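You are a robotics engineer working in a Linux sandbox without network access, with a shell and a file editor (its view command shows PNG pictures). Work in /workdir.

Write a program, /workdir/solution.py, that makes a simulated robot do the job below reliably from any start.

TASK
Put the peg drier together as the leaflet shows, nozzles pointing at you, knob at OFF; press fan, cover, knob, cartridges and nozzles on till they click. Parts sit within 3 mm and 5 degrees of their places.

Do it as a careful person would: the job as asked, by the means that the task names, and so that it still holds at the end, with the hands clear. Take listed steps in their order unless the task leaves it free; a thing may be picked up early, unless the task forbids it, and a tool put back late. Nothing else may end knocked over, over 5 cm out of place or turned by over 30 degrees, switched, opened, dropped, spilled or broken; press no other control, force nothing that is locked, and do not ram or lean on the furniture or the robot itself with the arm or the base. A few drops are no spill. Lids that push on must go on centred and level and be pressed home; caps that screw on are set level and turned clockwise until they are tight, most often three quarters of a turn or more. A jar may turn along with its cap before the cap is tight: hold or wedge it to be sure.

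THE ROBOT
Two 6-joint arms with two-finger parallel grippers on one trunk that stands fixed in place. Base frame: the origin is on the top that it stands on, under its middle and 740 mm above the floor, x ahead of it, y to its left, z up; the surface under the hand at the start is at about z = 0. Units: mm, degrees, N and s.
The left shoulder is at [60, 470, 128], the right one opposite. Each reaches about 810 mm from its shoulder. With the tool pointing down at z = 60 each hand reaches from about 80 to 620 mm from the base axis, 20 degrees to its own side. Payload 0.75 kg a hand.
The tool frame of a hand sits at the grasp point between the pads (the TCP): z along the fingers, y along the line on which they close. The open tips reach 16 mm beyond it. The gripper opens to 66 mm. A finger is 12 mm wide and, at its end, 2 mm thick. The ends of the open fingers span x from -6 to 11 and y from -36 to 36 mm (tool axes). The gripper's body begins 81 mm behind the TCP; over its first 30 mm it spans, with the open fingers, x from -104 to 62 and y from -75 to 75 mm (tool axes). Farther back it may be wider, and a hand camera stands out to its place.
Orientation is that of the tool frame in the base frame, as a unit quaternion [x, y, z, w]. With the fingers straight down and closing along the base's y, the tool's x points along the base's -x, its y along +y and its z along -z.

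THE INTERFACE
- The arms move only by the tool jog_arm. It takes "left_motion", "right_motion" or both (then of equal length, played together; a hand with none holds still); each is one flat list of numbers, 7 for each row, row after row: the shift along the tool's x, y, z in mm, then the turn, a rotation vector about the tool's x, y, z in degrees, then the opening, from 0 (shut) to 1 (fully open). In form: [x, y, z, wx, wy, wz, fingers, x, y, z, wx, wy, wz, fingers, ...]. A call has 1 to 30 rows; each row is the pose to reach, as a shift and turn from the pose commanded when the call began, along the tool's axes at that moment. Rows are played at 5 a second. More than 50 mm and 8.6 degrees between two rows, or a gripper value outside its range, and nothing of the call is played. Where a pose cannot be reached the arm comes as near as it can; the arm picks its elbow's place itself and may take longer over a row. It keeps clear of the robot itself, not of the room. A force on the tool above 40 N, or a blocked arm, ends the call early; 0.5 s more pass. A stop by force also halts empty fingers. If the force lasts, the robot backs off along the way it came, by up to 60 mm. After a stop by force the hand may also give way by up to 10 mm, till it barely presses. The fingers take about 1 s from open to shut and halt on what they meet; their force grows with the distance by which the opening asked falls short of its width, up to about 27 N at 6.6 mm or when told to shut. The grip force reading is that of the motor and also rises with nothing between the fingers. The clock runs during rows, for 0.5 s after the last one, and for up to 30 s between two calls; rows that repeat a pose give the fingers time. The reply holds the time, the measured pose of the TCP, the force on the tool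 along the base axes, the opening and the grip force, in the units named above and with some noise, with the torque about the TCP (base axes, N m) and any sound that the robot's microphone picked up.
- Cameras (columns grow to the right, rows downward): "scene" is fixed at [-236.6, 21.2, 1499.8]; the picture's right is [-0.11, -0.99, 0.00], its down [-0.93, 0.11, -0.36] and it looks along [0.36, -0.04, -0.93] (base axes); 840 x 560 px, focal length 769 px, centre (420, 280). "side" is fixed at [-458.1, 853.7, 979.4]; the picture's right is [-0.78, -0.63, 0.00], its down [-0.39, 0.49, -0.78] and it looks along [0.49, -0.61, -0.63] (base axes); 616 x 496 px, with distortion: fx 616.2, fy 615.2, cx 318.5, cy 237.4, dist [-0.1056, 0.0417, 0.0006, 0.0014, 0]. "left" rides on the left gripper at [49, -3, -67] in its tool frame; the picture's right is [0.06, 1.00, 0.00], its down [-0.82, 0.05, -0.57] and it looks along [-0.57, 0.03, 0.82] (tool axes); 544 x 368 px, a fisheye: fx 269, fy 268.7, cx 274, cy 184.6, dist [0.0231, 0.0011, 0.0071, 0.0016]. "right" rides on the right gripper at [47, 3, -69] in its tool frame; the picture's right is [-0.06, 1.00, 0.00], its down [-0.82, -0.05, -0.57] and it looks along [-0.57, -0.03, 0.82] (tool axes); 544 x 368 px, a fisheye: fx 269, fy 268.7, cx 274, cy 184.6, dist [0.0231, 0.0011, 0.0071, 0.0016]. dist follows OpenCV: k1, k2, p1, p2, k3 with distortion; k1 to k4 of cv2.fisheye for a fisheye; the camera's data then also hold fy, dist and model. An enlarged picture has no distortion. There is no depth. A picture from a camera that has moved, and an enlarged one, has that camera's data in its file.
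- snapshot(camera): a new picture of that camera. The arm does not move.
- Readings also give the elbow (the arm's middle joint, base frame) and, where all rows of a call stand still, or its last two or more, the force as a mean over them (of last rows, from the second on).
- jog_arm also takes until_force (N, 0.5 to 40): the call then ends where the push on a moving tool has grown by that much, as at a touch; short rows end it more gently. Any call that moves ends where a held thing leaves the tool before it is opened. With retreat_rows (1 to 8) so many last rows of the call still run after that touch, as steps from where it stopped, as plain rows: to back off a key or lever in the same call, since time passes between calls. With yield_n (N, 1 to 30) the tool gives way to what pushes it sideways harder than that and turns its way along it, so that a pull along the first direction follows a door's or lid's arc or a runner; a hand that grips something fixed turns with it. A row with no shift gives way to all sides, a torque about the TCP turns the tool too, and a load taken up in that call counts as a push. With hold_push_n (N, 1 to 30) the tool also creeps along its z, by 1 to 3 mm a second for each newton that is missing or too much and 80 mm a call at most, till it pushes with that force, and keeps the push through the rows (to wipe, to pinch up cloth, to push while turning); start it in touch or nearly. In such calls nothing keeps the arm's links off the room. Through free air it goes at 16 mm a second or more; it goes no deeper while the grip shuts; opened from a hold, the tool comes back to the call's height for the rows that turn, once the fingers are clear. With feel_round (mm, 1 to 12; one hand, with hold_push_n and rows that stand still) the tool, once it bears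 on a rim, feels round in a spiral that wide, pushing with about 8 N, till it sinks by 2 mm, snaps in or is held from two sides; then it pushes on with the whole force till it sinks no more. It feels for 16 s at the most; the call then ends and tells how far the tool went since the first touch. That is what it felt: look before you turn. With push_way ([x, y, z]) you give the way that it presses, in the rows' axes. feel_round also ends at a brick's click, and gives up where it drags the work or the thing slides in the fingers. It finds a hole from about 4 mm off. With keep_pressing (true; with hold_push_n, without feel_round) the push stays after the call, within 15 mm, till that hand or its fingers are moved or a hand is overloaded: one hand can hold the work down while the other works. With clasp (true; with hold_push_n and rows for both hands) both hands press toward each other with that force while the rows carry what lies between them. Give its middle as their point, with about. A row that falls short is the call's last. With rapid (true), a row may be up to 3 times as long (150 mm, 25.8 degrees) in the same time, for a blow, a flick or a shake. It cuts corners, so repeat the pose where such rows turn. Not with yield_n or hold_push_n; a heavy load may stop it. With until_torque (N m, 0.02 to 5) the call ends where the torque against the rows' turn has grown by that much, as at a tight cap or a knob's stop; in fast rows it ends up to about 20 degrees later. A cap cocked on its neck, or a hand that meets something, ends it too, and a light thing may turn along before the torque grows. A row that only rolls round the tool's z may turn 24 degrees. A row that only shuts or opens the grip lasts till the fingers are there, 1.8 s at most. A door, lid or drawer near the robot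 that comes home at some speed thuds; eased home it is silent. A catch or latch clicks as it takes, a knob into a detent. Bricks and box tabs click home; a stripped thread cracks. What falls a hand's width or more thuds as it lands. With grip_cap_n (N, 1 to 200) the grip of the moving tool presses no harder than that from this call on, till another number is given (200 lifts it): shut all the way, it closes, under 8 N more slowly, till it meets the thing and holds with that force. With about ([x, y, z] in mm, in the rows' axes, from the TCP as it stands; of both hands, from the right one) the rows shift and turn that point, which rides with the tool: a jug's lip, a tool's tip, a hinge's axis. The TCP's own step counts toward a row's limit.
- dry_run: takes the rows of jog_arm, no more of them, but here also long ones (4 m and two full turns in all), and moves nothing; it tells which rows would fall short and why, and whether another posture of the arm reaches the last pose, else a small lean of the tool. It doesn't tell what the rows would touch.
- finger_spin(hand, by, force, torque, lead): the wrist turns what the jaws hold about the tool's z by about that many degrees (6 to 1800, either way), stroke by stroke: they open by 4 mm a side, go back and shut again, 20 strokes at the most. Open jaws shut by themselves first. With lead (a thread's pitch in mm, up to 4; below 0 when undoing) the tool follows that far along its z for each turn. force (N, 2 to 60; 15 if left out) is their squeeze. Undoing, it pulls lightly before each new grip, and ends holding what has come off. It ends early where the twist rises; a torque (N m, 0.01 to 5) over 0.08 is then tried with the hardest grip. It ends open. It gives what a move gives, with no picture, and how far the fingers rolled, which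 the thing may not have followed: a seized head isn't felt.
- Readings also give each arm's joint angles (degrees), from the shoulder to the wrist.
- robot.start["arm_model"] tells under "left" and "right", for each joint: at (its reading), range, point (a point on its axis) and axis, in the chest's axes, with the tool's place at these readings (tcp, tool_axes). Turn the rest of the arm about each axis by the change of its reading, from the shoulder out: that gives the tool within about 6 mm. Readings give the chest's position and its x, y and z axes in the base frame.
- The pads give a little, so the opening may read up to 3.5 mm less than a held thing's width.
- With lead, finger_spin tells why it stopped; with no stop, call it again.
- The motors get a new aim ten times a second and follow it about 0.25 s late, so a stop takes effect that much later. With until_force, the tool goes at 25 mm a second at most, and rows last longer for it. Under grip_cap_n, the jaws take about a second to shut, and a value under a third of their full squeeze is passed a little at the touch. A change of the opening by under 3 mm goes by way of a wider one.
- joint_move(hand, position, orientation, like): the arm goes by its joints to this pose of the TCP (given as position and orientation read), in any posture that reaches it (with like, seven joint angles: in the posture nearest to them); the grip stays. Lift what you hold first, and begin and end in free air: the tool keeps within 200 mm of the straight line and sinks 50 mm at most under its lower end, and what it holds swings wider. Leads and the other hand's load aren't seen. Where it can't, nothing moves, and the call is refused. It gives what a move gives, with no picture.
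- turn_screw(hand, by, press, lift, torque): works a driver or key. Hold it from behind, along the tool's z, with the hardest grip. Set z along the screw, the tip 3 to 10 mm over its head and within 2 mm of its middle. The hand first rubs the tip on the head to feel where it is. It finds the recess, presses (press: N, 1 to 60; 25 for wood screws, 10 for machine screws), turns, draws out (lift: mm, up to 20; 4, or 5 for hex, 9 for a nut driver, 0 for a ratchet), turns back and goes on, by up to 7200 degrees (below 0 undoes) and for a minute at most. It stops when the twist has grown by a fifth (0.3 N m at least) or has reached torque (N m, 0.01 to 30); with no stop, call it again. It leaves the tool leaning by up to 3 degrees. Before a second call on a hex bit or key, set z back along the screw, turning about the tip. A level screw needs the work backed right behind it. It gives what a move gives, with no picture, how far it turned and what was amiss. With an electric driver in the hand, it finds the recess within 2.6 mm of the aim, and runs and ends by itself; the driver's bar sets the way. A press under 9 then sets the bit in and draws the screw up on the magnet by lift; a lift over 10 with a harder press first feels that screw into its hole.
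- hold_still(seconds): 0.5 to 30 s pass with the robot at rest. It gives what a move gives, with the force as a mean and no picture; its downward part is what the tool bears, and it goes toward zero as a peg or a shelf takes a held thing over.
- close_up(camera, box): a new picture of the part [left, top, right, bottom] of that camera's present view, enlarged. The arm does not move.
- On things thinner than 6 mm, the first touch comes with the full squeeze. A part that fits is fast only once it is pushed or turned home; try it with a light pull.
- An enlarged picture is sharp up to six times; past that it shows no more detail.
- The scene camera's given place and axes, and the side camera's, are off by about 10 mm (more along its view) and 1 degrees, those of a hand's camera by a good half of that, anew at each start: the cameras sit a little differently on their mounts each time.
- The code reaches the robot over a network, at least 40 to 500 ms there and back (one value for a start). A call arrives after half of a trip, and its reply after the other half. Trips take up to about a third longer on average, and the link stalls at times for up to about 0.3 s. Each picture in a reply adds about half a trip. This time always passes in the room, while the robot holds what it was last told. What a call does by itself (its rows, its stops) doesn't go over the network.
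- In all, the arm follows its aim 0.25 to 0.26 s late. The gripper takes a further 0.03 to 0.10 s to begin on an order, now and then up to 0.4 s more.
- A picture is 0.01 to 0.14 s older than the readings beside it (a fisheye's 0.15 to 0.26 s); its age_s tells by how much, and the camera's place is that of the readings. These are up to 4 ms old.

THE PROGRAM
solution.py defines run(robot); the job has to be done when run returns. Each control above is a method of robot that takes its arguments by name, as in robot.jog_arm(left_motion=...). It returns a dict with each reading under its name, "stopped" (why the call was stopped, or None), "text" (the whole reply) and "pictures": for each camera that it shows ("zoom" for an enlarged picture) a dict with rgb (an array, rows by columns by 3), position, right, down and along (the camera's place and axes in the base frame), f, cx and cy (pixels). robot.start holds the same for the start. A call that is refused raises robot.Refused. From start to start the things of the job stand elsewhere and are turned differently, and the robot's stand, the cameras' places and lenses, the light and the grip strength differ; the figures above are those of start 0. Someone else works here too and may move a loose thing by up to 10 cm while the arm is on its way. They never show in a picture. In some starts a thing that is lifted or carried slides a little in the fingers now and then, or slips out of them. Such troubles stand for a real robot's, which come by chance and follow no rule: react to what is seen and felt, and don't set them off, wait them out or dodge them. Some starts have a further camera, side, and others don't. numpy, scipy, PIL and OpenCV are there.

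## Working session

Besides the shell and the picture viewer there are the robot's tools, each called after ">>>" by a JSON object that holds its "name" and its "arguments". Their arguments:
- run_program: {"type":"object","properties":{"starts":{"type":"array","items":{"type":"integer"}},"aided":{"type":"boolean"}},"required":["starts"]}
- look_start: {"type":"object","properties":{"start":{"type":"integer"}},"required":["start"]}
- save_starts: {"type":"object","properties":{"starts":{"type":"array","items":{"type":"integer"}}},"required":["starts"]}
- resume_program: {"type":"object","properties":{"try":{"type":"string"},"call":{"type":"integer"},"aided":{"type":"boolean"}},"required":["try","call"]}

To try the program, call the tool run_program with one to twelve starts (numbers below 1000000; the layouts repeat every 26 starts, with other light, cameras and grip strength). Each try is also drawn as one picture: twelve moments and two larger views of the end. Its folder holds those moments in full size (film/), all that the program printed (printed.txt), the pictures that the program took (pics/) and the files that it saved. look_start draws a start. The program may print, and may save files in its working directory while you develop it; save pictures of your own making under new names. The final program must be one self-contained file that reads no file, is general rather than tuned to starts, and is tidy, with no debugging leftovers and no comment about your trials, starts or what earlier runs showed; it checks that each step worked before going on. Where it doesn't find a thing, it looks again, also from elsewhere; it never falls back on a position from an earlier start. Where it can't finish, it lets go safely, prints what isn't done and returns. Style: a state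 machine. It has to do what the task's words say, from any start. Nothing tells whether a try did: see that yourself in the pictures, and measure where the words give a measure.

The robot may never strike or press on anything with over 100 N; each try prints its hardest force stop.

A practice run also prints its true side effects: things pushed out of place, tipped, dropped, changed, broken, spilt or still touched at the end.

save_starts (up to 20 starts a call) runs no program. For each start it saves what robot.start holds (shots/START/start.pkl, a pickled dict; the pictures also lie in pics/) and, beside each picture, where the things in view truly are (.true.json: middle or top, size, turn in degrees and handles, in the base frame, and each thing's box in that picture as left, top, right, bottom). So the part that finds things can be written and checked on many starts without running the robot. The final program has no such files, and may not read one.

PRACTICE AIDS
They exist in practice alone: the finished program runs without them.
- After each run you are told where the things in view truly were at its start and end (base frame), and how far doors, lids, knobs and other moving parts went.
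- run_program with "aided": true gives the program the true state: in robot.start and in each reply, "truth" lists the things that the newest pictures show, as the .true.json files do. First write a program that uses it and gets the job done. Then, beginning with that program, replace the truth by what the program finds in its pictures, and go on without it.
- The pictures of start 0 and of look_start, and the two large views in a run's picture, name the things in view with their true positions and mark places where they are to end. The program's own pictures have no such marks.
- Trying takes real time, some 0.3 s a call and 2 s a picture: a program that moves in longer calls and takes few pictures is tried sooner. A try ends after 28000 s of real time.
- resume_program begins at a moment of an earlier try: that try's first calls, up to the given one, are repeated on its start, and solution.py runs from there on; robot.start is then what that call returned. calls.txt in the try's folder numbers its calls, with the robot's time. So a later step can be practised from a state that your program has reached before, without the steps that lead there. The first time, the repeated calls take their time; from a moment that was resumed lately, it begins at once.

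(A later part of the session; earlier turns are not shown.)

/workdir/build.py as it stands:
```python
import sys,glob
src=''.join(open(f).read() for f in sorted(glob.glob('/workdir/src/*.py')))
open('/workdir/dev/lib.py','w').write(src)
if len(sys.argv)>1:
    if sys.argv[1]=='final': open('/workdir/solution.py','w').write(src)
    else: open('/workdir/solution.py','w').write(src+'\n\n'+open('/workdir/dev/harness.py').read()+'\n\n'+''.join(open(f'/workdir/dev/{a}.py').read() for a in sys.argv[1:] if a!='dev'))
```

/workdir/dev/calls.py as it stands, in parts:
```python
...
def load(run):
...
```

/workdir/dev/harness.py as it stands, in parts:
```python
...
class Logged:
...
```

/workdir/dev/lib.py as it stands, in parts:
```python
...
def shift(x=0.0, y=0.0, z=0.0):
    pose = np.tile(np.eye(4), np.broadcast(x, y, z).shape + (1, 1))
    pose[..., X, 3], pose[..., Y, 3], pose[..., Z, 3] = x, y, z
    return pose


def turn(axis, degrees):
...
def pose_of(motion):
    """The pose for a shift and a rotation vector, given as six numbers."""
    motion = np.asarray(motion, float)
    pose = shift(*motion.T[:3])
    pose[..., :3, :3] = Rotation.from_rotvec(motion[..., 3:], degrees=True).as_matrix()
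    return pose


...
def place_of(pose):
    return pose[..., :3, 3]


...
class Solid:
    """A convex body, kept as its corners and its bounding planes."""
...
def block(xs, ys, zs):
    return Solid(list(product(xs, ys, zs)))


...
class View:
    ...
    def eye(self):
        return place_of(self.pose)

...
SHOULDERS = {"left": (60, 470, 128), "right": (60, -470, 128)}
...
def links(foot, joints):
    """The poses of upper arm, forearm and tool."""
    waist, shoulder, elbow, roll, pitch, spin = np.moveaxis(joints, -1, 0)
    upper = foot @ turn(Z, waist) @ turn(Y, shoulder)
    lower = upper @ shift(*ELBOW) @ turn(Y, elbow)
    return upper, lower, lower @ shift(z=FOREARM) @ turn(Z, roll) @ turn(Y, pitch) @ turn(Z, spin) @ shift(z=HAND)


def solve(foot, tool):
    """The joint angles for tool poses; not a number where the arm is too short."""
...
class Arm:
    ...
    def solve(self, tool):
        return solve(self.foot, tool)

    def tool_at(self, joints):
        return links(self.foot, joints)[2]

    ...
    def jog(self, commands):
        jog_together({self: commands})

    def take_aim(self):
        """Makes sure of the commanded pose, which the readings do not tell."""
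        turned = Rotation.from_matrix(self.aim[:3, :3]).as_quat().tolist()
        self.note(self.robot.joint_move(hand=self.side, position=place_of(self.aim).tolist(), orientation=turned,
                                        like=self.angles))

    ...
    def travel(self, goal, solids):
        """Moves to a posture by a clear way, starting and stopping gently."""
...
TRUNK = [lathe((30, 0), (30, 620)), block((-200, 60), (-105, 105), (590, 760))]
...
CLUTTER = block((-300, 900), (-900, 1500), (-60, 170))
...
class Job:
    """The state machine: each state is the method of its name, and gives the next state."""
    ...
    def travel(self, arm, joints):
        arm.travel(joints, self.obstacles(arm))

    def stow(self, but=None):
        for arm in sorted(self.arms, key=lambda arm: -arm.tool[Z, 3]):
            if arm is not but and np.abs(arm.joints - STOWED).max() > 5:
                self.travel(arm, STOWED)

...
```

```bash
cd /workdir/dev; export OMP_NUM_THREADS=1; cat > id3.py <<'E'
from calls import *
R=load(sys.argv[1]); s=sys.argv[2]
print({k:v for k,v in R[20]['reply'].items() if k.startswith(s+' j')})
for r in R[59:]:
    a=r['arms'][s]; ang=np.array(r['reply'][s+'_joint angles'])[[0,1,3,4,5,6]]*[-1,1,1,-1,1,-1]
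    print(r['n'],0 if a['rows'] is None else len(a['rows']),'dc',(a['c']-a['c0']).round(1),'c-q',(a['c']-ang).round(2),'F',a['F'].round(0),a['T'])
E
python id3.py 018_start102 left | cut -c1-400 | head -50
```

```text
{"left joints allow a turn about the tool's z of": [170.0, -170.0]}
60 1 dc [-0.5  0.3  1.3 -0.4  0.4 -0.1] c-q [-0.05 -0.07 -0.15 -0.11  0.26  0.03] F [ 1. -2.  4.] [-0.06 -0.22  0.03]
61 3 dc [ 1.2 -0.1  0.7 -0.1 -1.2 -0.2] c-q [ 0.12 -0.26 -0.07 -0.12 -0.29 -0.21] F [ 2. -2.  5.] [0.27 0.1  0.01]
62 6 dc [-0.2 -0.1 -0.3  1.5  1.6 -0.4] c-q [-0.16 -0.36 -0.45  0.19  0.03 -0.18] F [-2.  2. -2.] [-0.3  -0.07 -0.02]
63 1 dc [-0.3  0.7 -0.  -1.7 -0.6 -0.2] c-q [-0.27 -0.21 -0.37 -0.31 -0.49 -0.29] F [-3.  4. -1.] [ 0.28  0.07 -0.01]
64 3 dc [ 0.2 -0.6 -3.2 -0.1 -0.2  0.9] c-q [-0.02 -0.83 -0.14 -0.07 -0.56  0.19] F [-7.  8. -5.] [-0.03 -0.14  0.04]
65 6 dc [-0.3  1.6  3.4  0.4 -0.9 -0.4] c-q [-0.25 -0.21 -0.23 -0.01  0.14 -0.32] F [ 2. -2.  4.] [-0.05 -0.06 -0.01]
66 1 dc [ 0.4 -2.9 -3.3  0.6  1.2 -0.2] c-q [-0.11 -1.66 -1.47  0.11  0.57 -0.45] F [ 0. -0. -6.] [-0.31 -0.08 -0.04]
67 3 dc [-1.2 -0.4  0.4 -0.5 -0.3  1.5] c-q [-0.12 -1.56 -0.9  -0.38  0.21  0.03] F [ 1. -1. -5.] [-0.13 -0.25  0.04]
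68 6 dc [ 0.5  1.9  1.7 -0.2 -0.   0.1] c-q [ 0.25 -0.18 -0.19 -0.23  0.2  -0.04] F [ 1. -2.  4.] [ 0.11 -0.03  0.01]
69 0 dc [0. 0. 0. 0. 0. 0.] c-q [ 0.25 -0.18 -0.19 -0.23  0.2  -0.03] F [ 1. -0.  3.] [ 0.09 -0.02  0.02]
70 1 dc [ 1.  -0.8  0.6  0.1  0.5 -1.2] c-q [ 0.08 -1.02 -0.05 -0.03  0.4  -0.04] F [ 5. -8.  4.] [-0.2  -0.19 -0.04]
71 3 dc [-0.3 -1.4 -2.5  0.6 -1.2 -0.2] c-q [-0.16 -1.7  -0.84 -0.04 -0.17 -0.1 ] F [ 3. -3. -4.] [ 0.16  0.28 -0.01]
72 6 dc [-0.2  0.9  0.5  0.4 -0.2 -0.5] c-q [-0.23 -0.74 -0.27  0.04  0.03 -0.42] F [ 0. -1.  1.] [-0.16  0.01 -0.02]
73 1 dc [ 0.2  2.4  1.4 -0.4  1.5  1. ] c-q [ 0.12 -0.11 -0.43 -0.15  0.77  0.16] F [ 0. -2.  3.] [-0.19 -0.25  0.01]
74 3 dc [-1.1 -2.1 -0.9  0.4 -0.6 -0.9] c-q [-0.23 -1.61 -0.98  0.1   0.11 -0.37] F [ 0. -1. -6.] [-0.12 -0.07 -0.02]
75 6 dc [ 0.9  1.9 -1.4  0.1 -1.1  1.3] c-q [ 0.14 -0.25 -0.81  0.14 -0.18  0.39] F [-5.  7. -4.] [ 0.22  0.24 -0.05]
76 1 dc [-0.5 -1.4  0.4 -1.5  0.4  0.2] c-q [-0.32 -1.6  -0.44 -0.15  0.06 -0.2 ] F [ 1.  1. -4.] [-0.17 -0.27 -0.01]
77 3 dc [ 0.8  1.2  0.6  0.3  0.3 -1.3] c-q [ 0.03 -0.45 -0.1   0.18  0.38 -0.19] F [ 2. -3.  3.] [-0.19 -0.1   0.  ]
78 6 dc [-0.7 -1.  -0.2 -0.3 -0.7  0.6] c-q [-0.29 -1.43 -0.37 -0.27  0.07  0.11] F [ 6. -8.  2.] [ 0.22 -0.06  0.05]
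79 0 dc [0. 0. 0. 0. 0. 0.] c-q [-0.29 -1.33 -0.37 -0.27  0.07  0.11] F [ 6. -7.  1.] [ 0.16 -0.05  0.05]
80 1 dc [ 0.2 -1.  -1.1  0.6  1.7  0.3] c-q [-0.06 -1.39 -1.31  0.24  0.3  -0.04] F [-0. -1. -6.] [-0.33 -0.07  0.03]
81 3 dc [-0.1  0.6  1.3  0.2 -1.5  0.6] c-q [-0.14 -0.8  -0.42 -0.01 -0.13 -0.02] F [ 6. -8.  6.] [0.16 0.22 0.01]
82 6 dc [-0.   0.8 -1.1 -0.5 -0.1 -1.4] c-q [ 0.02 -0.45 -0.59 -0.07 -0.11 -0.23] F [-8. 11. -6.] [-0.16 -0.29 -0.03]
83 1 dc [ 0.3 -0.   2.3 -0.1  1.4  1.2] c-q [ 0.11 -0.48  0.19 -0.05  0.1   0.36] F [ 3. -4.  4.] [-0.17 -0.26  0.02]
84 3 dc [-0.1 -1.1  0.4 -0.1 -1.2 -1.5] c-q [ 0.04 -1.62  0.21 -0.17 -0.54 -0.14] F [ 7. -9.  2.] [ 0.12  0.27 -0.01]
85 6 dc [ 0.2 -0.9 -1.6  0.4  0.5  1.5] c-q [ 0.18 -1.67 -1.01  0.06  0.04  0.2 ] F [ 1. -2. -6.] [-0.12 -0.17  0.06]
86 1 dc [-1.   1.8  0.8 -0.5 -0.3 -0.8] c-q [ 0.   -0.12 -0.25 -0.25 -0.19 -0.11] F [ 0. -0.  4.] [0.34 0.05 0.03]
87 3 dc [-0.  -2.3 -1.5  0.4  1.1 -0.2] c-q [-0.02 -1.62 -0.92  0.1   0.1  -0.11] F [ 1. -2. -6.] [-0.05  0.01  0.  ]
88 6 dc [ 1.1  3.3  0.3  0.8 -0.8  0.4] c-q [ 0.1  -0.1  -0.54  0.14  0.32 -0.06] F [ 1. -2.  6.] [0.17 0.26 0.02]
89 0 dc [0. 0. 0. 0. 0. 0.] c-q [ 0.   -0.1  -0.64  0.14  0.32 -0.06] F [ 1. -1.  6.] [0.2  0.23 0.05]
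90 1 dc [-0.1 -1.6  1.7 -1.4 -0.8  0.6] c-q [-0.07 -1.66  0.02 -0.21 -0.09  0.39] F [  9. -12.   5.] [ 0.33  0.06 -0.01]
91 3 dc [-0.4 -1.8  0.5  1.2  0.4 -0.3] c-q [-0.26 -1.82 -0.1   0.32  0.1  -0.09] F [ 6. -8.  0.] [-0.34 -0.09  0.01]
92 6 dc [ 0.7  2.1  0.5 -1.3 -0.3 -0.7] c-q [ 0.13 -0.28 -0.34 -0.18  0.07 -0.27] F [ 1. -3.  5.] [ 0.21 -0.04 -0.01]
93 1 dc [-1.3  1.6 -2.8  0.8 -0.  -0.6] c-q [-0.1  -0.04 -1.47  0.09  0.14 -0.32] F [-8. 11. -5.] [ 0.1   0.2  -0.05]
94 3 dc [ 1.  -1.3  0.9  0.7  1.3  1. ] c-q [ 0.3  -1.45 -0.48  0.06  0.25  0.25] F [ 4. -6. -1.] [-0.21 -0.02  0.06]
95 6 dc [ 0.  -0.2 -1.2 -1.2 -0.4 -0.4] c-q [ 0.22 -1.53 -0.91 -0.3  -0.04  0.01] F [ 0. -0. -7.] [-0.1  -0.21  0.06]
96 1 dc [-0.3  0.2  0.9  0.7 -0.5  0.7] c-q [-0.12 -1.36 -0.02  0.29 -0.14  0.06] F [ 6. -8.  3.] [0.15 0.24 0.04]
97 3 dc [-0.9  1.2  0.9 -0.4  0.3 -1. ] c-q [-0.19 -0.44  0.39 -0.15 -0.13 -0.17] F [ 1. -2.  4.] [-0.17 -0.24 -0.02]
98 6 dc [ 1.5 -1.9 -0.2 -0.5  0.1  0.2] c-q [ 0.16 -1.68 -0.16 -0.36 -0.11 -0.16] F [ 6. -8.  0.] [-0.17 -0.24 -0.02]
99 0 dc [0. 0. 0. 0. 0. 0.] c-q [ 0.16 -1.68 -0.16 -0.36 -0.11 -0.16] F [ 6. -8. -1.] [-0.19 -0.26 -0.01]
100 1 dc [-0.8  0.9  0.9  0.3 -0.   1.2] c-q [-0.09 -0.71  0.23 -0.1  -0.13  0.26] F [ 3. -4.  4.] [-0.17 -0.09  0.01]
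101 3 dc [ 0.2 -1.8 -2.2 -0.2 -0.3 -1.4] c-q [ 0.04 -1.86 -0.3  -0.26 -0.41 -0.18] F [ 1. -4. -4.] [ 0.23  0.05 -0.01]
102 6 dc [0.3 2.7 3.3 1.1 0.3 1.3] c-q [-0.05 -0.21 -0.27  0.    0.2   0.  ] F [ 1. -2.  5.] [0.15 0.22 0.01]
103 1 dc [-0.6 -3.7 -0.1 -1.2 -0.9 -0.1] c-q [-0.01 -1.67 -0.46 -0.4  -0.21 -0.08] F [ 5. -6. -1.] [ 0.15 -0.04 -0.01]
104 3 dc [ 0.2  2.4 -1.3  0.7  0.  -0.4] c-q [ 0.06 -0.19 -0.89  0.09  0.03 -0.23] F [-8. 10. -6.] [-0.03  0.11  0.  ]
105 6 dc [ 0.7 -0.4  0.9  0.9  1.2 -0.7] c-q [ 0.16 -0.59 -0.16 -0.03  0.38 -0.09] F [ 4. -6.  4.] [-0.1   0.09 -0.02]
106 1 dc [-0.1  1.1 -0.3 -1.6  0.4  0.9] c-q [ 0.09  0.03 -0.57 -0.25  0.34  0.26] F [-0.  1.  3.] [ 0.12 -0.06  0.01]
107 3 dc [-0.5 -2.9 -0.   1.4 -1.2 -1. ] c-q [ 0.06 -1.43 -0.6  -0.1  -0.38 -0.12] F [ 2. -4. -2.] [ 0.16  0.26 -0.01]
108 6 dc [ 0.1  0.4 -1.5 -0.   0.5  1.3] c-q [ 0.08 -1.04 -0.96 -0.03 -0.02  0.05] F [-3.  4. -7.] [-0.17 -0.31  0.03]
```

```bash
cd /workdir/dev; export OMP_NUM_THREADS=1; cat > id4.py <<'E'
from calls import *
R=load(sys.argv[1]); s=sys.argv[2]
def jac(q,foot,back=0):
    P=links(foot,q+0.001*np.eye(7,6))[2]@shift(z=-back)
    return np.array([np.append(place_of(P[i])-place_of(P[6]),Rotation.from_matrix(P[i][:3,:3]@P[6][:3,:3].T).as_rotvec()*1000) for i in range(6)]).T/np.radians(.001)/1000
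def angles(r,s): return np.array(r['reply'][s+'_joint angles'])[[0,1,3,4,5,6]]*[-1,1,1,-1,1,-1]
if __name__=='__main__':
  last=None
  for r in R[58:]:
    a=r['arms'][s]; q=angles(r,s); J=jac(q,shift(*SHOULDERS[s]),200)
    if last is not None and a['rows'] is not None: print(r['n'],'dq',(q-last).round(1)[[0,1,2,4]],'c-q',(a['c']-q).round(2)[[0,1,2,4]],'tauF',(-J[:3,:3].T@a['F']).round(1),'T',-J[3:,3:].T@a['T'])
    last=q
E
python id4.py 018_start102 left | cut -c1-400 | head -50
```

```text
60 dq [-0.4  0.4  0.8  0.5] c-q [-0.05 -0.07 -0.15  0.26] tauF [0.1 1.2 1.3] T [-0.15  0.17  0.04]
61 dq [ 1.   0.1  0.6 -0.6] c-q [ 0.12 -0.26 -0.07 -0.29] tauF [-0.1  1.4  1.5] T [-0.08 -0.28  0.02]
62 dq [0.1 0.  0.1 1.3] c-q [-0.16 -0.36 -0.45  0.03] tauF [ 0.   0.2 -0.5] T [ 0.12  0.28 -0.03]
63 dq [-0.2  0.6 -0.1 -0.1] c-q [-0.27 -0.21 -0.37 -0.49] tauF [ 0.1  1.2 -0.2] T [-0.11 -0.27  0.  ]
64 dq [ 0.   0.  -3.4 -0.1] c-q [-0.02 -0.83 -0.14 -0.56] tauF [ 0.3  1.1 -1.5] T [-0.1   0.11  0.04]
65 dq [-0.1  1.   3.5 -1.6] c-q [-0.25 -0.21 -0.23  0.14] tauF [-0.4  0.7  1.1] T [-0.02  0.08 -0.01]
66 dq [ 0.3 -1.4 -2.1  0.8] c-q [-0.11 -1.66 -1.47  0.57] tauF [ 0.1 -2.4 -1.7] T [ 0.12  0.3  -0.04]
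67 dq [-1.2 -0.5 -0.2  0.1] c-q [-0.12 -1.56 -0.9   0.21] tauF [-0.  -2.3 -1.4] T [-0.13  0.25  0.05]
68 dq [0.1 0.5 1.  0. ] c-q [ 0.25 -0.18 -0.19  0.2 ] tauF [0.1 1.3 1.3] T [-0.09 -0.07  0.02]
70 dq [1.2 0.  0.5 0.3] c-q [ 0.08 -1.02 -0.05  0.4 ] tauF [ 0.2 -1.1  1.1] T [-0.04  0.27 -0.04]
71 dq [-0.1 -0.7 -1.7 -0.6] c-q [-0.16 -1.7  -0.84 -0.17] tauF [-0.2 -2.7 -1.2] T [ 0.13 -0.29 -0.02]
72 dq [-0.1 -0.1 -0.1 -0.4] c-q [-0.23 -0.74 -0.27  0.03] tauF [0.2 0.2 0.3] T [ 0.1   0.12 -0.02]
73 dq [-0.1  1.8  1.6  0.8] c-q [ 0.12 -0.11 -0.43  0.77] tauF [0.2 0.7 0.8] T [-0.09  0.3   0.02]
74 dq [-0.8 -0.6 -0.4  0.1] c-q [-0.23 -1.61 -0.98  0.11] tauF [ 0.1 -2.7 -1.7] T [ 0.01  0.14 -0.02]
75 dq [ 0.5  0.5 -1.6 -0.8] c-q [ 0.14 -0.25 -0.81 -0.18] tauF [ 0.1  1.1 -1. ] T [ 0.07 -0.32 -0.06]
76 dq [0.  0.  0.  0.2] c-q [-0.32 -1.6  -0.44  0.06] tauF [-0.5 -1.8 -1.3] T [-0.12  0.29 -0.  ]
77 dq [0.4 0.  0.3 0. ] c-q [ 0.03 -0.45 -0.1   0.38] tauF [-0.1  0.2  1. ] T [ 0.03  0.21 -0.  ]
78 dq [-0.4  0.   0.1 -0.4] c-q [-0.29 -1.43 -0.37  0.07] tauF [ 0.1 -2.2  0.5] T [-0.18 -0.15  0.06]
80 dq [ 0.  -0.9 -0.2  1.5] c-q [-0.06 -1.39 -1.31  0.3 ] tauF [ 0.3 -2.7 -1.9] T [0.13 0.31 0.02]
81 dq [ 0.   0.   0.4 -1.1] c-q [-0.14 -0.8  -0.42 -0.13] tauF [-0.1 -0.4  1.7] T [ 0.09 -0.26  0.  ]
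82 dq [-0.2  0.5 -0.9 -0.1] c-q [ 0.02 -0.45 -0.59 -0.11] tauF [-0.   1.4 -1.7] T [-0.14  0.3  -0.02]
83 dq [0.2 0.  1.5 1.2] c-q [ 0.11 -0.48  0.19  0.1 ] tauF [-0.   0.1  1. ] T [-0.11  0.29  0.03]
84 dq [ 0.   0.   0.4 -0.6] c-q [ 0.04 -1.62  0.21 -0.54] tauF [-0.2 -2.5  0.6] T [ 0.15 -0.25 -0.02]
85 dq [ 0.1 -0.8 -0.4 -0.1] c-q [ 0.18 -1.67 -1.01  0.04] tauF [-0.1 -3.3 -2. ] T [-0.07  0.2   0.07]
86 dq [-0.8  0.3  0.  -0.1] c-q [ 0.   -0.12 -0.25 -0.19] tauF [-0.   1.7  1.3] T [-0.15 -0.31  0.04]
87 dq [ 0.  -0.8 -0.8  0.8] c-q [-0.02 -1.62 -0.92  0.1 ] tauF [-0.  -3.1 -1.8] T [ 0.04  0.04 -0.  ]
88 dq [ 1.   1.8 -0.1 -1. ] c-q [ 0.1  -0.1  -0.54  0.32] tauF [0.2 1.8 1.7] T [ 0.11 -0.29  0.01]
90 dq [ 0.   0.   1.  -0.4] c-q [-0.07 -1.66  0.02 -0.09] tauF [ 0.  -2.   1.6] T [-0.14 -0.3  -0.  ]
91 dq [-0.2 -1.6  0.6  0.2] c-q [-0.26 -1.82 -0.1   0.1 ] tauF [ 0.1 -2.8  0. ] T [0.12 0.33 0.01]
92 dq [ 0.3  0.6  0.7 -0.3] c-q [ 0.13 -0.28 -0.34  0.07] tauF [0.3 1.1 1.6] T [-0.16 -0.15  0.  ]
93 dq [-1.1  1.4 -1.7 -0.1] c-q [-0.1  -0.04 -1.47  0.14] tauF [ 0.   1.7 -1.5] T [ 0.11 -0.2  -0.06]
94 dq [ 0.6  0.1 -0.1  1.2] c-q [ 0.3  -1.45 -0.48  0.25] tauF [ 0.2 -2.3 -0.2] T [0.1  0.18 0.05]
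95 dq [ 0.1 -0.1 -0.8 -0.1] c-q [ 0.22 -1.53 -0.91 -0.04] tauF [-0.1 -3.2 -2.2] T [-0.11  0.2   0.07]
96 dq [ 0.   0.   0.  -0.4] c-q [-0.12 -1.36 -0.02 -0.14] tauF [ 0.1 -1.6  0.8] T [ 0.11 -0.26  0.03]
97 dq [-0.8  0.3  0.5  0.3] c-q [-0.19 -0.44  0.39 -0.13] tauF [-0.1  0.9  1.1] T [-0.1   0.28 -0.01]
98 dq [ 1.1 -0.7  0.4  0.1] c-q [ 0.16 -1.68 -0.16 -0.11] tauF [ 0.1 -3.  -0. ] T [-0.1   0.28 -0.01]
100 dq [-0.5 -0.1  0.5  0. ] c-q [-0.09 -0.71  0.23 -0.13] tauF [0.  0.1 1. ] T [0.02 0.19 0.01]
101 dq [ 0.1 -0.6 -1.7  0. ] c-q [ 0.04 -1.86 -0.3  -0.41] tauF [ 0.6 -2.7 -1.2] T [-0.09 -0.22 -0.01]
102 dq [ 0.4  1.1  3.3 -0.3] c-q [-0.05 -0.21 -0.27  0.2 ] tauF [0.3 1.6 1.6] T [ 0.09 -0.25 -0.  ]
103 dq [-0.6 -2.2  0.1 -0.5] c-q [-0.01 -1.67 -0.46 -0.21] tauF [-0.2 -2.8 -0.4] T [-0.12 -0.1  -0.  ]
104 dq [ 0.1  0.9 -0.9 -0.2] c-q [ 0.06 -0.19 -0.89  0.03] tauF [ 0.3  1.3 -1.6] T [ 0.11 -0.04 -0.01]
105 dq [0.6 0.  0.2 0.9] c-q [ 0.16 -0.59 -0.16  0.38] tauF [ 0.2 -0.3  1.2] T [ 0.13  0.03 -0.03]
106 dq [0.  0.5 0.1 0.4] c-q [ 0.09  0.03 -0.57  0.34] tauF [-0.2  1.3  0.8] T [-0.12 -0.06  0.02]
107 dq [-0.5 -1.4  0.  -0.5] c-q [ 0.06 -1.43 -0.6  -0.38] tauF [ 0.2 -1.9 -0.5] T [ 0.12 -0.28 -0.02]
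108 dq [ 0.1  0.  -1.1  0.1] c-q [ 0.08 -1.04 -0.96 -0.02] tauF [ 0.2 -1.6 -2.2] T [-0.16  0.32  0.04]
```

```bash
cd /workdir
cat > dev/x5.py <<'E'
def run(robot):
    global JOB
    r=Logged(robot); JOB=job=Job(r); k=int(_os.getcwd().split('start')[-1]); rng=np.random.default_rng(1)
    job.rough_room=TRUNK+[CLUTTER,block((690,900),(-900,1500),(0,1200)),block((-300,900),(-900,-597),(0,1200)),Solid([(x,y,z) for x,z in ((495,0),(720,0),(720,285),(650,285)) for y in (-260,230)])]
    for a in job.arms: a.take_aim()
    job.stow(); arm=job.arms[0]
    job.state='go'; job.travel(arm,arm.solve(arm.foot@turn(Z,-55)@shift(430,0,205-128)@turn(Y,180)))
    def tool_step(m): arm.jog([arm.solve(arm.tool_at(arm.command)@pose_of(m))])
    if k%2==0:
        for name,m,n in (('spin',[0,0,0,0,0,.1],22),('pitch',[0,0,0,0,.1,0],30),('z',[0,0,.6,0,0,0],30),('y',[0,.2,0,0,0,0],30),('x',[.3,0,0,0,0,0],30)):
            job.state=name
            for d in [1]*n+[-1]*n: tool_step(d*np.array(m))
    else:
        c=arm.command
        for name in ('plain','wiggle','joint','repeat','wiggles'):
            job.state=name; rng=np.random.default_rng(1)
            for i in range(40):
                t=c+rng.uniform(.6,1,6)*[.8,1.8,1.5,1,1,1]*rng.choice([-1,1],6); w=np.array([0,0,0,0,0,4.])
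                if name=='joint': arm.aim=arm.tool_at(t); arm.take_aim()
                else: arm.jog(dict(plain=[t],wiggle=[t+w,t],repeat=[t]*5,wiggles=[t+w,t-w,t+w,t])[name])
    print('done',r.n,r.t)
E
python build.py x5
```

```text
(no output)
```

>>> {"name": "run_program", "arguments": {"starts": [104,105]}}

```text
start 104: the program ran to its end; ended at 268 s after 289 calls; force stops 0; side effects: none; picture: runs/019_start104/film.png
truly, at the start (base frame, mm): peg drier base middle [405.0, -47.0, 38.0], turned -96.0 degrees; air filter middle [123.0, 237.0, 13.0], turned 171.0 degrees; drip tray middle [406.0, 193.0, 8.0], turned -104.0 degrees; drip tray middle [365.0, 343.0, 8.0], turned 111.0 degrees; riser tube middle [160.0, -155.0, 82.0], turned 82.0 degrees; riser tube middle [584.0, -320.0, 82.0], turned 12.0 degrees; riser tube middle [265.0, -411.0, 82.0], turned -24.0 degrees; riser tube middle [626.0, -523.0, 82.0], turned 66.0 degrees; fan wheel middle [233.0, 458.0, 16.0], turned 107.0 degrees; filter cover middle [183.0, 87.0, 13.0], turned 145.0 degrees; timer knob middle [224.0, -312.0, 10.0], turned -27.0 degrees; scent cartridge middle [224.0, -48.0, 20.0], turned -127.0 degrees; scent cartridge middle [175.0, -223.0, 20.0], turned -3.0 degrees; air nozzle middle [304.0, -317.0, 43.0], turned 98.0 degrees; air nozzle middle [391.0, -369.0, 51.0], turned -107.0 degrees; air nozzle middle [364.0, -436.0, 51.0], turned 118.0 degrees
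truly, at the end (base frame, mm): peg drier base middle [405.0, -47.0, 38.0], turned -96.0 degrees; air filter middle [123.0, 237.0, 13.0], turned 171.0 degrees; drip tray middle [406.0, 193.0, 8.0], turned -104.0 degrees; drip tray middle [365.0, 343.0, 8.0], turned 111.0 degrees; riser tube middle [160.0, -155.0, 82.0], turned 82.0 degrees; riser tube middle [584.0, -320.0, 82.0], turned 12.0 degrees; riser tube middle [265.0, -411.0, 82.0], turned -24.0 degrees; riser tube middle [626.0, -523.0, 82.0], turned 66.0 degrees; fan wheel middle [233.0, 458.0, 16.0], turned 107.0 degrees; filter cover middle [183.0, 87.0, 13.0], turned 145.0 degrees; timer knob middle [224.0, -312.0, 10.0], turned -27.0 degrees; scent cartridge middle [224.0, -48.0, 20.0], turned -127.0 degrees; scent cartridge middle [175.0, -223.0, 20.0], turned -3.0 degrees; air nozzle middle [304.0, -317.0, 43.0], turned 98.0 degrees; air nozzle middle [391.0, -369.0, 51.0], turned -107.0 degrees; air nozzle middle [364.0, -436.0, 51.0], turned 118.0 degrees
done 289 267.4

start 105: the simulator could not run this start; take another
```

```bash
cd /workdir/dev; export OMP_NUM_THREADS=1; cat > id5.py <<'E'
from id4 import *
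def elbow(r,s):
    e=np.array(r['reply'][s+'_elbow'])-SHOULDERS[s]; return np.degrees([np.arctan2(e[1],e[0]),np.arctan2(np.hypot(*e[:2]),e[2])-np.arctan2(59.55,300)])
for name in ('spin','pitch','z','y','x'):
    S=[r for r in R if r['state']==name]; q=np.array([angles(r,s) for r in S]); c=np.array([r['arms'][s]['c'] for r in S]); q[:,:2]=[elbow(r,s) for r in S]
    print('##',name,'step',(c[1]-c[0]).round(3))
    for j in range(6):
        if np.ptp(q[:,j])>.15: print(j,' '.join(f'{x:.0f}' for x in np.diff(q[:,j])*(100 if j<2 else 10)).replace('-0','0'))
E
python id5.py 019_start104 left | tail -n +1
```

```text
## spin step [ 0.   0.  -0.   0.   0.   0.1]
0 0 0 0 0 0 0 0 0 0 0 0 0 0 0 0 0 0 -26 0 0 0 0 0 -65 0 26 0 0 0 0 0 0 63 0 0 -129 0 0 0 0 0 0 0
1 0 0 0 0 0 0 0 0 0 0 0 0 0 0 0 0 0 39 0 0 0 0 0 -14 0 -12 0 0 0 0 0 0 26 0 0 -27 0 0 0 0 0 0 0
2 0 0 0 1 0 0 0 0 1 2 1 0 -1 0 0 0 0 0 0 0 0 1 0 0 0 0 0 0 0 0 0 0 0 -1 0 1 0 0 0 0 0 0 0
3 0 -1 0 0 0 0 0 0 0 0 0 0 0 0 0 0 0 0 0 1 1 0 0 0 0 -3 1 1 0 0 0 0 0 0 0 0 0 0 0 0 0 -1 0
4 0 0 0 0 -2 0 0 0 0 -1 0 0 1 0 0 0 0 0 0 0 0 -1 0 0 0 0 0 0 0 0 0 0 0 3 0 -4 0 0 0 0 4 -2 0
5 0 3 0 2 0 0 4 0 1 0 0 4 0 1 0 0 3 0 0 3 0 0 0 0 0 0 0 -5 0 0 0 0 -1 -3 0 -3 0 0 0 0 -2 -1 0
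## pitch step [-0.    0.07 -0.1   0.    0.13 -0.  ]
0 0 0 0 0 0 0 131 0 0 -30 0 -43 0 129 0 0 0 0 0 -11 -76 0 0 0 35 0 -27 0 0 0 0 0 0 0 0 0 0 0 0 0 0 0 0 0 0 0 0 0 0 0 0 0 0 0 87 -57 -2 0 0
1 0 0 0 0 0 0 1 0 0 -3 0 46 0 27 0 0 0 0 0 54 -14 0 0 0 -2 0 71 0 0 0 0 0 0 0 0 0 0 0 0 0 0 0 0 0 0 0 0 0 0 0 0 0 0 0 -20 -43 5 0 0
2 0 -1 0 0 0 -1 -2 0 -1 -1 0 -4 0 -1 -2 0 0 0 -1 -2 0 -1 0 -2 -1 -2 -1 0 -2 0 -1 0 0 0 0 1 0 0 0 0 5 0 1 0 0 4 0 0 0 0 0 2 2 0 1 6 2 0 0
3 0 0 0 0 0 0 0 0 0 0 0 0 0 0 0 0 0 0 0 0 0 0 0 0 0 0 0 0 0 0 0 0 0 0 0 0 0 0 -1 0 0 0 1 0 0 0 0 0 0 1 0 -2 1 0 0 0 0 0 0
4 4 0 0 0 0 4 1 0 0 2 0 3 0 2 1 1 0 0 2 3 2 0 0 2 2 4 0 0 2 0 0 0 0 -3 0 0 0 0 -2 0 -7 -1 0 0 0 -5 0 0 0 -1 -1 -4 0 -1 0 -9 0 0 0
5 -3 0 0 0 0 0 0 0 0 0 0 0 0 0 0 0 0 0 0 0 0 0 0 0 0 0 0 0 0 0 0 0 0 0 0 0 0 0 0 0 0 0 0 0 0 0 0 0 0 0 0 0 0 0 0 0 0 0 0
## z step [-0.    0.    0.11  0.   -0.12 -0.  ]
0 26 0 -58 -29 0 0 0 0 0 0 0 0 0 0 0 0 78 0 0 0 -50 0 0 0 0 0 0 0 0 0 0 0 0 0 0 0 0 0 -40 0 0 0 0 0 0 0 0 57 0 0 0 0 0 0 0 0 0 0 0
1 -54 0 59 -67 0 0 0 0 0 0 0 0 0 0 0 0 -8 0 0 0 -26 0 0 0 0 0 0 0 0 0 0 0 0 0 0 0 0 0 -4 0 0 0 0 0 0 0 0 7 0 0 0 0 0 0 0 0 0 0 0
2 0 0 1 2 3 1 0 0 2 0 2 1 0 2 1 2 0 1 1 2 1 0 1 1 1 1 4 0 1 0 0 0 0 0 0 -1 -1 -1 0 0 -1 -2 -2 -1 0 -2 -1 -2 -4 -1 0 0 -1 -1 0 0 -1 -1 -1
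4 0 -1 -1 -2 -2 0 -2 0 -2 -1 -1 -1 -1 -2 -1 -1 -1 -1 0 -3 0 -1 -1 -1 -2 -1 -3 -1 0 0 0 0 0 1 2 1 1 1 1 0 2 1 2 2 1 0 2 1 3 1 0 0 1 2 1 0 1 2 1
## y step [ 0.03  0.   -0.   -0.    0.    0.03]
0 0 0 0 0 0 0 0 0 0 0 0 0 0 0 0 0 -38 0 0 0 0 0 0 0 0 0 174 0 0 0 0 0 0 0 0 0 0 0 0 0 -91 0 0 0 0 0 0 0 0 0 0 0 0 0 0 0 73 0 0
1 0 0 0 0 0 0 0 0 0 0 0 0 0 0 0 0 -29 0 0 0 0 0 0 0 0 0 51 0 0 0 0 0 0 0 0 0 0 0 0 0 -28 0 0 0 0 0 0 0 0 0 0 0 0 0 0 0 -22 0 0
2 0 0 -1 0 0 0 0 -1 0 0 0 0 0 0 0 0 0 0 0 -1 0 0 0 0 0 -1 0 0 0 0 0 0 0 0 0 -1 0 0 0 0 0 0 0 0 0 0 1 0 0 0 0 0 0 0 0 0 0 0 0
4 0 0 1 0 0 0 0 0 0 0 0 0 0 0 0 0 0 0 0 0 0 0 0 0 0 1 0 0 0 0 0 0 0 0 0 0 0 0 0 0 0 0 0 0 0 0 0 0 0 0 0 0 0 0 0 0 0 0 0
5 0 0 0 0 0 0 0 0 0 1 0 0 1 0 0 0 0 0 0 2 0 0 0 0 0 0 2 0 0 0 0 0 0 0 0 0 0 0 0 0 0 0 -1 0 0 0 -1 0 0 -1 0 0 0 0 0 0 -1 0 0
## x step [ 0.   -0.06  0.09 -0.   -0.03  0.  ]
0 0 0 0 0 0 0 0 0 0 -101 0 0 0 0 0 47 -7 0 0 0 0 0 -20 0 -53 -92 105 0 0 0 0 0 0 0 0 0 41 0 -3 0 0 0 0 0 0 0 0 0 -57 0 -32 0 0 0 84 0 0 0 -81
1 0 0 0 0 0 0 0 0 0 33 0 0 0 0 0 -68 17 0 0 0 0 0 -26 0 -24 31 -9 0 0 0 0 0 0 0 0 0 -59 0 -7 0 0 0 0 0 0 0 0 0 48 0 -23 0 0 0 66 0 0 0 -19
2 0 0 0 1 1 2 1 0 0 1 3 0 0 1 1 3 1 1 0 1 0 0 1 0 0 2 1 0 0 0 1 0 0 0 0 0 0 0 0 -1 0 -3 0 -1 0 -1 -1 -1 -1 -1 -1 -1 0 -1 -1 -2 0 -1 0
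4 0 0 0 0 -1 -1 0 0 0 0 0 -1 0 0 0 -1 -1 0 0 0 0 0 0 0 0 -1 0 0 0 0 0 0 0 0 0 0 0 0 0 0 0 1 0 0 0 0 0 0 0 0 1 0 0 0 1 0 0 0 0
5 0 0 0 -1 0 0 0 0 0 0 0 0 0 0 0 0 0 0 0 0 0 0 0 0 0 0 0 0 0 0 0 0 0 0 0 -1 0 0 0 0 0 0 0 0 0 0 0 0 0 0 0 0 0 0 0 0 0 0 0
```

>>> {"name": "run_program", "arguments": {"starts": [107]}}

```text
start 107: the program ran to its end; ended at 238 s after 205 calls; force stops 0; side effects: none; picture: runs/020_start107/film.png
truly, at the start (base frame, mm): peg drier base middle [407.0, -33.0, 38.0], turned -94.0 degrees; air filter middle [230.0, 340.0, 13.0], turned 28.0 degrees; drip tray middle [391.0, 204.0, 8.0], turned -78.0 degrees; drip tray middle [428.0, 298.0, 8.0], turned -91.0 degrees; riser tube middle [148.0, -85.0, 82.0], turned -155.0 degrees; riser tube middle [459.0, -519.0, 82.0], turned 42.0 degrees; riser tube middle [315.0, -500.0, 82.0], turned 166.0 degrees; riser tube middle [584.0, -328.0, 82.0], turned -104.0 degrees; fan wheel middle [146.0, 344.0, 16.0], turned -134.0 degrees; filter cover middle [132.0, 70.0, 13.0], turned 57.0 degrees; timer knob middle [108.0, -209.0, 10.0], turned -6.0 degrees; scent cartridge middle [535.0, -405.0, 20.0], turned 116.0 degrees; scent cartridge middle [263.0, -389.0, 20.0], turned -61.0 degrees; air nozzle middle [368.0, -247.0, 51.0], turned -80.0 degrees; air nozzle middle [367.0, -302.0, 51.0], turned -107.0 degrees; air nozzle middle [365.0, -366.0, 51.0], turned -84.0 degrees
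truly, at the end (base frame, mm): peg drier base middle [407.0, -33.0, 38.0], turned -94.0 degrees; air filter middle [230.0, 340.0, 13.0], turned 28.0 degrees; drip tray middle [391.0, 204.0, 8.0], turned -78.0 degrees; drip tray middle [428.0, 298.0, 8.0], turned -91.0 degrees; riser tube middle [148.0, -85.0, 82.0], turned -155.0 degrees; riser tube middle [459.0, -519.0, 82.0], turned 42.0 degrees; riser tube middle [315.0, -500.0, 82.0], turned 166.0 degrees; riser tube middle [584.0, -328.0, 82.0], turned -104.0 degrees; fan wheel middle [146.0, 344.0, 16.0], turned -134.0 degrees; filter cover middle [132.0, 70.0, 13.0], turned 57.0 degrees; timer knob middle [108.0, -209.0, 10.0], turned -6.0 degrees; scent cartridge middle [535.0, -405.0, 20.0], turned 116.0 degrees; scent cartridge middle [263.0, -389.0, 20.0], turned -61.0 degrees; air nozzle middle [368.0, -247.0, 51.0], turned -80.0 degrees; air nozzle middle [367.0, -302.0, 51.0], turned -107.0 degrees; air nozzle middle [365.0, -366.0, 51.0], turned -84.0 degrees
done 205 237.9
```

```bash
cd /workdir/dev; export OMP_NUM_THREADS=1; cat > id6.py <<'E'
from id4 import *
res={}
for name in ('plain','wiggle','joint','repeat','wiggles'):
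    S=[r for r in R if r['state']==name]; q=np.array([angles(r,s) for r in S]); c=np.array([r['arms'][s]['c'] for r in S])
    e=(c-q)[1:]; dc=np.diff(c,axis=0); big=np.abs(dc)>[.7,2,1.6,1,1,1]; out=np.full(e.shape,np.nan)
    for j in range(6):
        for sg in (1,-1):
            m=big[:,j]&(np.sign(dc[:,j])==sg); out[m,j]=e[m,j]-e[m,j].mean()
    res[name]=out
    print(name,'rms',np.sqrt(np.nanmean(out**2,0)),'edges+',np.array([e[big[:,j]&(dc[:,j]>0),j].mean() for j in range(6)]),'-',np.array([e[big[:,j]&(dc[:,j]<0),j].mean() for j in range(6)]))
for j in (2,4,5):
    for name in res: print(j,f'{name:8s}',' '.join(f'{x*10:3.0f}' for x in res[name][:,j] if np.isfinite(x)))
E
python id6.py 020_start107 left
```

```text
plain rms [0.1  0.18 0.3  0.09 0.19 0.13] edges+ [ 0.07 -0.19 -0.07  0.18  0.27  0.18] - [-0.11 -1.74 -0.9  -0.19 -0.31 -0.23]
wiggle rms [0.07 0.11 0.16 0.09 0.16 0.16] edges+ [ 0.16 -0.18 -0.3   0.09  0.17 -0.13] - [ 0.04 -1.6  -0.95 -0.19 -0.22 -0.17]
joint rms [0.07 0.09 0.14 0.12 0.12 0.13] edges+ [ 0.11 -0.18 -0.06  0.21  0.27  0.14] - [-0.16 -1.71 -0.92 -0.21 -0.33 -0.27]
repeat rms [0.09 0.08 0.2  0.11 0.15 0.13] edges+ [ 0.1  -0.28 -0.14  0.12  0.14  0.12] - [-0.06 -1.7  -0.86 -0.16 -0.3  -0.17]
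wiggles rms [0.07 0.09 0.13 0.08 0.13 0.1 ] edges+ [ 0.14 -0.29 -0.35 -0.01  0.08 -0.26] - [-0.   -1.56 -0.76 -0.05 -0.13 -0.16]
2 plain      2  -2  -1   3   2   4   4   1   4   4   2   1   2  -1  -1  -3  -6  -4  -4  -4  -4   1   0
2 wiggle     2  -2   1   2   2   1  -4   1  -1  -1  -2   1   1   1   2  -0  -2  -1   0   0   1  -2  -0
2 joint      1  -2   0   0  -2   1  -1  -2   1  -2   1   3   0   1  -1  -1  -1   2   3   0  -0  -1  -1
2 repeat    -2   3   1  -0   1  -0  -1  -0   2  -2  -0  -3   0   5   0  -1  -5  -4   2   0   1   2   1
2 wiggles   -1  -0  -1  -2  -0  -1  -1  -0  -0   0   2   1  -2  -1  -1   1  -1   1   1  -1   2   2   2
4 plain     -2   2   0  -2  -1   1   4  -2  -2   0  -1  -3  -2   0   0   2   2   2   2  -2   0
4 wiggle    -0  -0  -0   1   1  -1  -3  -1   5  -1   1  -2  -1  -1  -1   2  -0  -1  -1   2   0
4 joint      0  -0   1  -2   1   0   0  -0  -0   2  -3  -1   0   0   0   1  -1  -1   1   0   1
4 repeat     2  -0   0   4  -1  -3  -0  -0   2   2   2  -0  -1   0   0  -0  -2  -0  -0  -2  -2
4 wiggles    2  -1  -0   0   1  -2   0   1  -0   1  -2   0   2  -0   1   0  -1   1  -1  -2  -2
5 plain      2   0  -1   1   1   2   1  -1  -3  -1  -2  -0   2  -0   2   1  -1  -2  -2  -0   0
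5 wiggle     0  -3   1  -1  -3   2   2   0  -1  -2   2   2  -0  -1  -2   1  -0   2   1   1  -0
5 joint      2  -0   0   2  -3  -2   1  -0  -0  -0   1   0  -0   1  -1   1   1  -0   0  -1  -1
5 repeat     0  -1   0  -1   1   0   0  -1  -2   2   3  -1   1   2  -0   1  -0   0  -1  -1  -2
5 wiggles    1  -0   0  -1   0   1  -1  -1   1  -0   0   1   2  -2  -2   2  -0  -0  -2   1  -1
```

```bash
cd /workdir/dev; export OMP_NUM_THREADS=1; cat > id7.py <<'E'
from id4 import *
for name,n in (('spin',44),('y',24)):
  for r in [r for r in R if r['state']==name][:n]:
    a=r['arms'][s]; q=angles(r,s); J=jac(q,shift(*SHOULDERS[s]),200); p=r['reply']
    print(name[0],*p[s+'_position'],'|',*q.round(1),'|',*(-J[:3,:3].T@a['F']).round(1)[1:],*(-J[3:,3:].T@a['T']).round(2))
E
python id7.py 019_start104 left
```

```text
s 304.8 117.1 203.3 | -55.3 14.2 76.0 0.1 90.4 -0.0 | 1.3 0.5 0.02 0.03 -0.01
s 304.8 117.2 203.2 | -55.3 14.2 76.0 0.1 90.4 -0.0 | 1.5 0.5 -0.0 0.09 -0.02
s 304.8 117.2 203.0 | -55.3 14.3 76.0 -0.0 90.4 0.3 | 0.8 0.8 -0.05 -0.16 0.03
s 304.7 117.2 202.8 | -55.3 14.3 76.0 -0.0 90.4 0.3 | 1.3 1.1 -0.05 -0.17 0.02
s 304.8 117.5 202.4 | -55.3 14.3 76.1 -0.0 90.4 0.5 | 1.1 0.9 -0.09 -0.28 0.03
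s 305.0 117.2 202.2 | -55.3 14.3 76.1 -0.0 90.2 0.5 | 1.6 1.3 -0.05 -0.32 -0.01
s 305.0 117.2 202.0 | -55.3 14.3 76.1 -0.0 90.2 0.5 | 1.2 0.6 -0.04 -0.08 0.05
s 305.0 117.2 201.9 | -55.3 14.3 76.1 -0.0 90.2 0.9 | 1.2 0.9 -0.01 -0.15 0.03
s 305.1 117.1 202.0 | -55.2 14.3 76.1 -0.0 90.2 0.9 | 1.1 0.7 -0.05 -0.16 0.02
s 305.4 117.5 201.5 | -55.2 14.3 76.2 -0.0 90.2 1.0 | 0.9 1.5 -0.05 -0.3 -0.01
s 305.1 117.7 200.4 | -55.2 14.3 76.4 -0.0 90.1 1.0 | 0.9 1.7 -0.02 -0.3 0.04
s 305.1 117.8 200.2 | -55.2 14.3 76.5 -0.0 90.1 1.0 | -0.0 1.0 -0.05 -0.12 0.01
s 305.0 118.0 200.2 | -55.2 14.3 76.5 -0.0 90.1 1.4 | 0.9 -0.6 -0.06 0.28 0.03
s 304.9 118.0 200.2 | -55.2 14.3 76.4 -0.0 90.2 1.4 | 0.8 -1.1 -0.02 0.3 0.02
s 305.0 118.0 200.2 | -55.2 14.3 76.4 -0.0 90.2 1.5 | 0.7 -1.0 -0.09 0.28 0.02
s 305.0 118.0 200.2 | -55.2 14.4 76.4 -0.0 90.2 1.5 | 0.3 -1.2 -0.08 0.29 0.03
s 305.0 117.9 200.2 | -55.2 14.4 76.4 -0.0 90.2 1.5 | 0.9 -0.8 -0.06 0.26 0.03
s 305.0 117.9 200.2 | -55.2 14.4 76.4 -0.0 90.2 1.8 | 0.3 -0.1 -0.08 0.26 0.01
s 305.0 118.0 200.2 | -55.2 14.4 76.4 -0.0 90.2 1.8 | -0.1 -0.2 -0.03 0.33 0.03
s 305.0 118.0 200.1 | -55.2 14.4 76.4 -0.0 90.2 1.8 | 0.3 0.1 -0.03 0.28 0.05
s 305.4 118.2 200.0 | -55.2 14.4 76.4 0.1 90.2 2.1 | 0.9 1.5 0.11 -0.3 0.03
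s 305.4 118.2 199.9 | -55.2 14.4 76.4 0.2 90.2 2.1 | 0.5 1.2 0.09 -0.31 0.03
s 305.4 118.3 199.8 | -55.2 14.4 76.5 0.2 90.1 2.1 | 0.2 1.0 0.07 -0.28 0.03
s 305.4 118.3 199.7 | -55.2 14.4 76.5 0.2 90.1 2.1 | 0.5 1.0 0.07 -0.28 -0.04
s 305.3 118.4 199.6 | -55.2 14.4 76.5 0.2 90.1 2.1 | 0.5 1.2 0.04 -0.24 0.04
s 305.3 118.4 199.5 | -55.2 14.4 76.5 0.2 90.1 2.1 | 0.5 0.9 0.07 -0.25 -0.01
s 304.5 118.0 199.5 | -55.1 14.4 76.5 -0.1 90.1 2.1 | 0.1 -0.2 0.06 0.01 -0.01
s 304.9 118.2 199.4 | -55.1 14.4 76.5 -0.0 90.1 2.1 | -0.2 0.2 0.11 -0.05 -0.02
s 305.5 118.4 199.2 | -55.1 14.4 76.5 0.1 90.1 1.6 | 0.0 -0.5 0.09 -0.04 -0.0
s 305.5 118.3 199.2 | -55.1 14.4 76.5 0.1 90.1 1.6 | 0.6 -0.1 0.07 0.01 0.01
s 305.5 118.3 199.2 | -55.1 14.4 76.5 0.1 90.1 1.6 | 0.6 -0.2 0.09 0.0 0.01
s 305.5 118.3 199.3 | -55.1 14.4 76.5 0.1 90.1 1.6 | 0.2 -0.2 0.04 0.03 -0.02
s 305.5 118.3 199.3 | -55.1 14.4 76.5 0.1 90.1 1.6 | 1.0 0.1 0.07 0.03 -0.04
s 304.9 117.8 199.5 | -55.2 14.4 76.5 0.1 90.1 1.5 | 1.0 0.1 0.06 -0.0 -0.04
s 304.4 118.6 199.7 | -55.2 14.4 76.4 0.1 90.4 1.2 | 1.5 -1.3 -0.07 0.33 -0.02
s 304.5 118.5 199.7 | -55.2 14.4 76.4 0.1 90.4 1.2 | 0.5 -0.3 -0.05 0.01 0.0
s 305.2 117.7 199.3 | -55.2 14.4 76.5 0.1 90.0 0.9 | -0.1 1.4 -0.08 -0.3 -0.02
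s 305.2 117.8 199.2 | -55.2 14.4 76.5 0.1 90.0 0.9 | -0.4 1.1 -0.03 -0.29 -0.01
s 305.1 117.8 199.1 | -55.2 14.4 76.5 0.1 90.0 0.9 | 0.7 1.6 -0.08 -0.27 -0.03
s 305.1 117.8 199.0 | -55.2 14.4 76.5 0.1 90.0 0.9 | -0.1 0.4 -0.08 -0.09 -0.03
s 305.1 117.8 199.0 | -55.2 14.4 76.5 0.1 90.0 0.9 | 0.2 0.5 -0.08 -0.08 0.0
s 304.5 118.4 199.4 | -55.2 14.4 76.5 0.1 90.4 0.7 | 0.5 0.4 -0.1 -0.23 -0.03
s 305.1 118.3 199.4 | -55.1 14.4 76.5 -0.0 90.2 0.6 | 0.5 0.2 -0.1 -0.22 -0.03
s 305.1 118.2 199.4 | -55.1 14.4 76.5 -0.0 90.2 0.6 | 0.4 0.3 -0.05 -0.2 -0.01
y 304.7 118.7 194.0 | -55.2 14.8 76.9 -0.0 90.0 0.3 | -1.5 -1.9 -0.03 0.29 -0.04
y 304.5 118.6 194.2 | -55.2 14.8 76.9 -0.0 90.0 0.3 | -0.9 -1.4 0.05 0.28 0.01
y 304.5 118.5 194.4 | -55.2 14.8 76.9 -0.0 90.0 0.3 | -1.1 -1.3 -0.01 0.27 -0.02
y 304.6 118.5 194.6 | -55.2 14.8 76.8 -0.0 90.1 0.3 | -1.3 -0.5 0.02 -0.02 -0.0
y 304.6 118.5 194.7 | -55.2 14.8 76.8 -0.0 90.1 0.3 | -1.0 -1.3 -0.0 0.14 0.02
y 304.9 118.6 195.0 | -55.1 14.8 76.8 -0.0 90.1 0.3 | -0.8 -1.1 0.01 0.13 0.05
y 304.9 118.6 195.1 | -55.1 14.8 76.8 -0.0 90.1 0.3 | -1.0 -1.1 0.01 0.15 0.03
y 305.0 118.6 195.3 | -55.1 14.8 76.8 -0.0 90.1 0.3 | -0.8 -1.0 -0.01 0.09 0.03
y 305.0 118.5 195.4 | -55.1 14.8 76.7 -0.0 90.1 0.3 | -0.9 -0.9 0.02 0.11 -0.0
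y 305.1 118.5 195.5 | -55.1 14.8 76.7 -0.0 90.1 0.3 | -0.4 -0.7 0.02 0.12 0.04
y 305.7 118.9 195.5 | -55.0 14.8 76.7 -0.0 90.1 0.4 | 0.1 0.2 0.05 0.05 0.04
y 305.9 119.0 195.6 | -55.0 14.8 76.7 -0.0 90.1 0.4 | -1.4 0.2 0.04 -0.05 0.03
y 305.9 119.0 195.6 | -55.0 14.8 76.7 -0.0 90.1 0.4 | -0.7 0.3 0.01 -0.02 0.01
y 306.6 119.5 195.7 | -54.9 14.8 76.7 -0.0 90.1 0.5 | -0.5 -0.4 0.02 0.07 0.04
y 306.6 119.5 195.8 | -54.9 14.7 76.7 -0.0 90.1 0.5 | -0.8 -0.4 0.03 0.09 0.03
y 306.6 119.5 195.9 | -54.9 14.7 76.7 -0.0 90.1 0.5 | -0.1 -0.3 0.03 0.08 0.02
y 306.7 119.5 196.0 | -54.9 14.7 76.7 -0.0 90.1 0.5 | -1.1 -0.6 0.0 0.06 0.01
y 306.7 119.5 196.0 | -54.9 14.7 76.7 -0.0 90.1 0.5 | -0.6 -0.3 -0.03 0.03 0.01
y 306.7 119.5 196.1 | -54.9 14.7 76.7 -0.0 90.1 0.5 | -0.6 -0.3 -0.02 0.05 0.03
y 306.8 119.5 196.2 | -54.9 14.7 76.7 -0.0 90.1 0.5 | -0.1 0.0 -0.0 0.05 0.0
y 307.5 120.0 196.3 | -54.7 14.7 76.6 -0.0 90.1 0.7 | -0.9 -1.0 0.02 0.27 0.01
y 307.5 120.0 196.4 | -54.7 14.7 76.6 -0.0 90.1 0.7 | -0.6 -0.8 0.01 0.27 0.05
y 307.5 120.0 196.5 | -54.7 14.7 76.6 -0.0 90.1 0.7 | -0.1 -0.6 -0.01 0.21 0.02
y 307.6 120.0 196.6 | -54.7 14.7 76.6 -0.0 90.1 0.7 | -0.5 -0.9 -0.02 0.18 0.0
```

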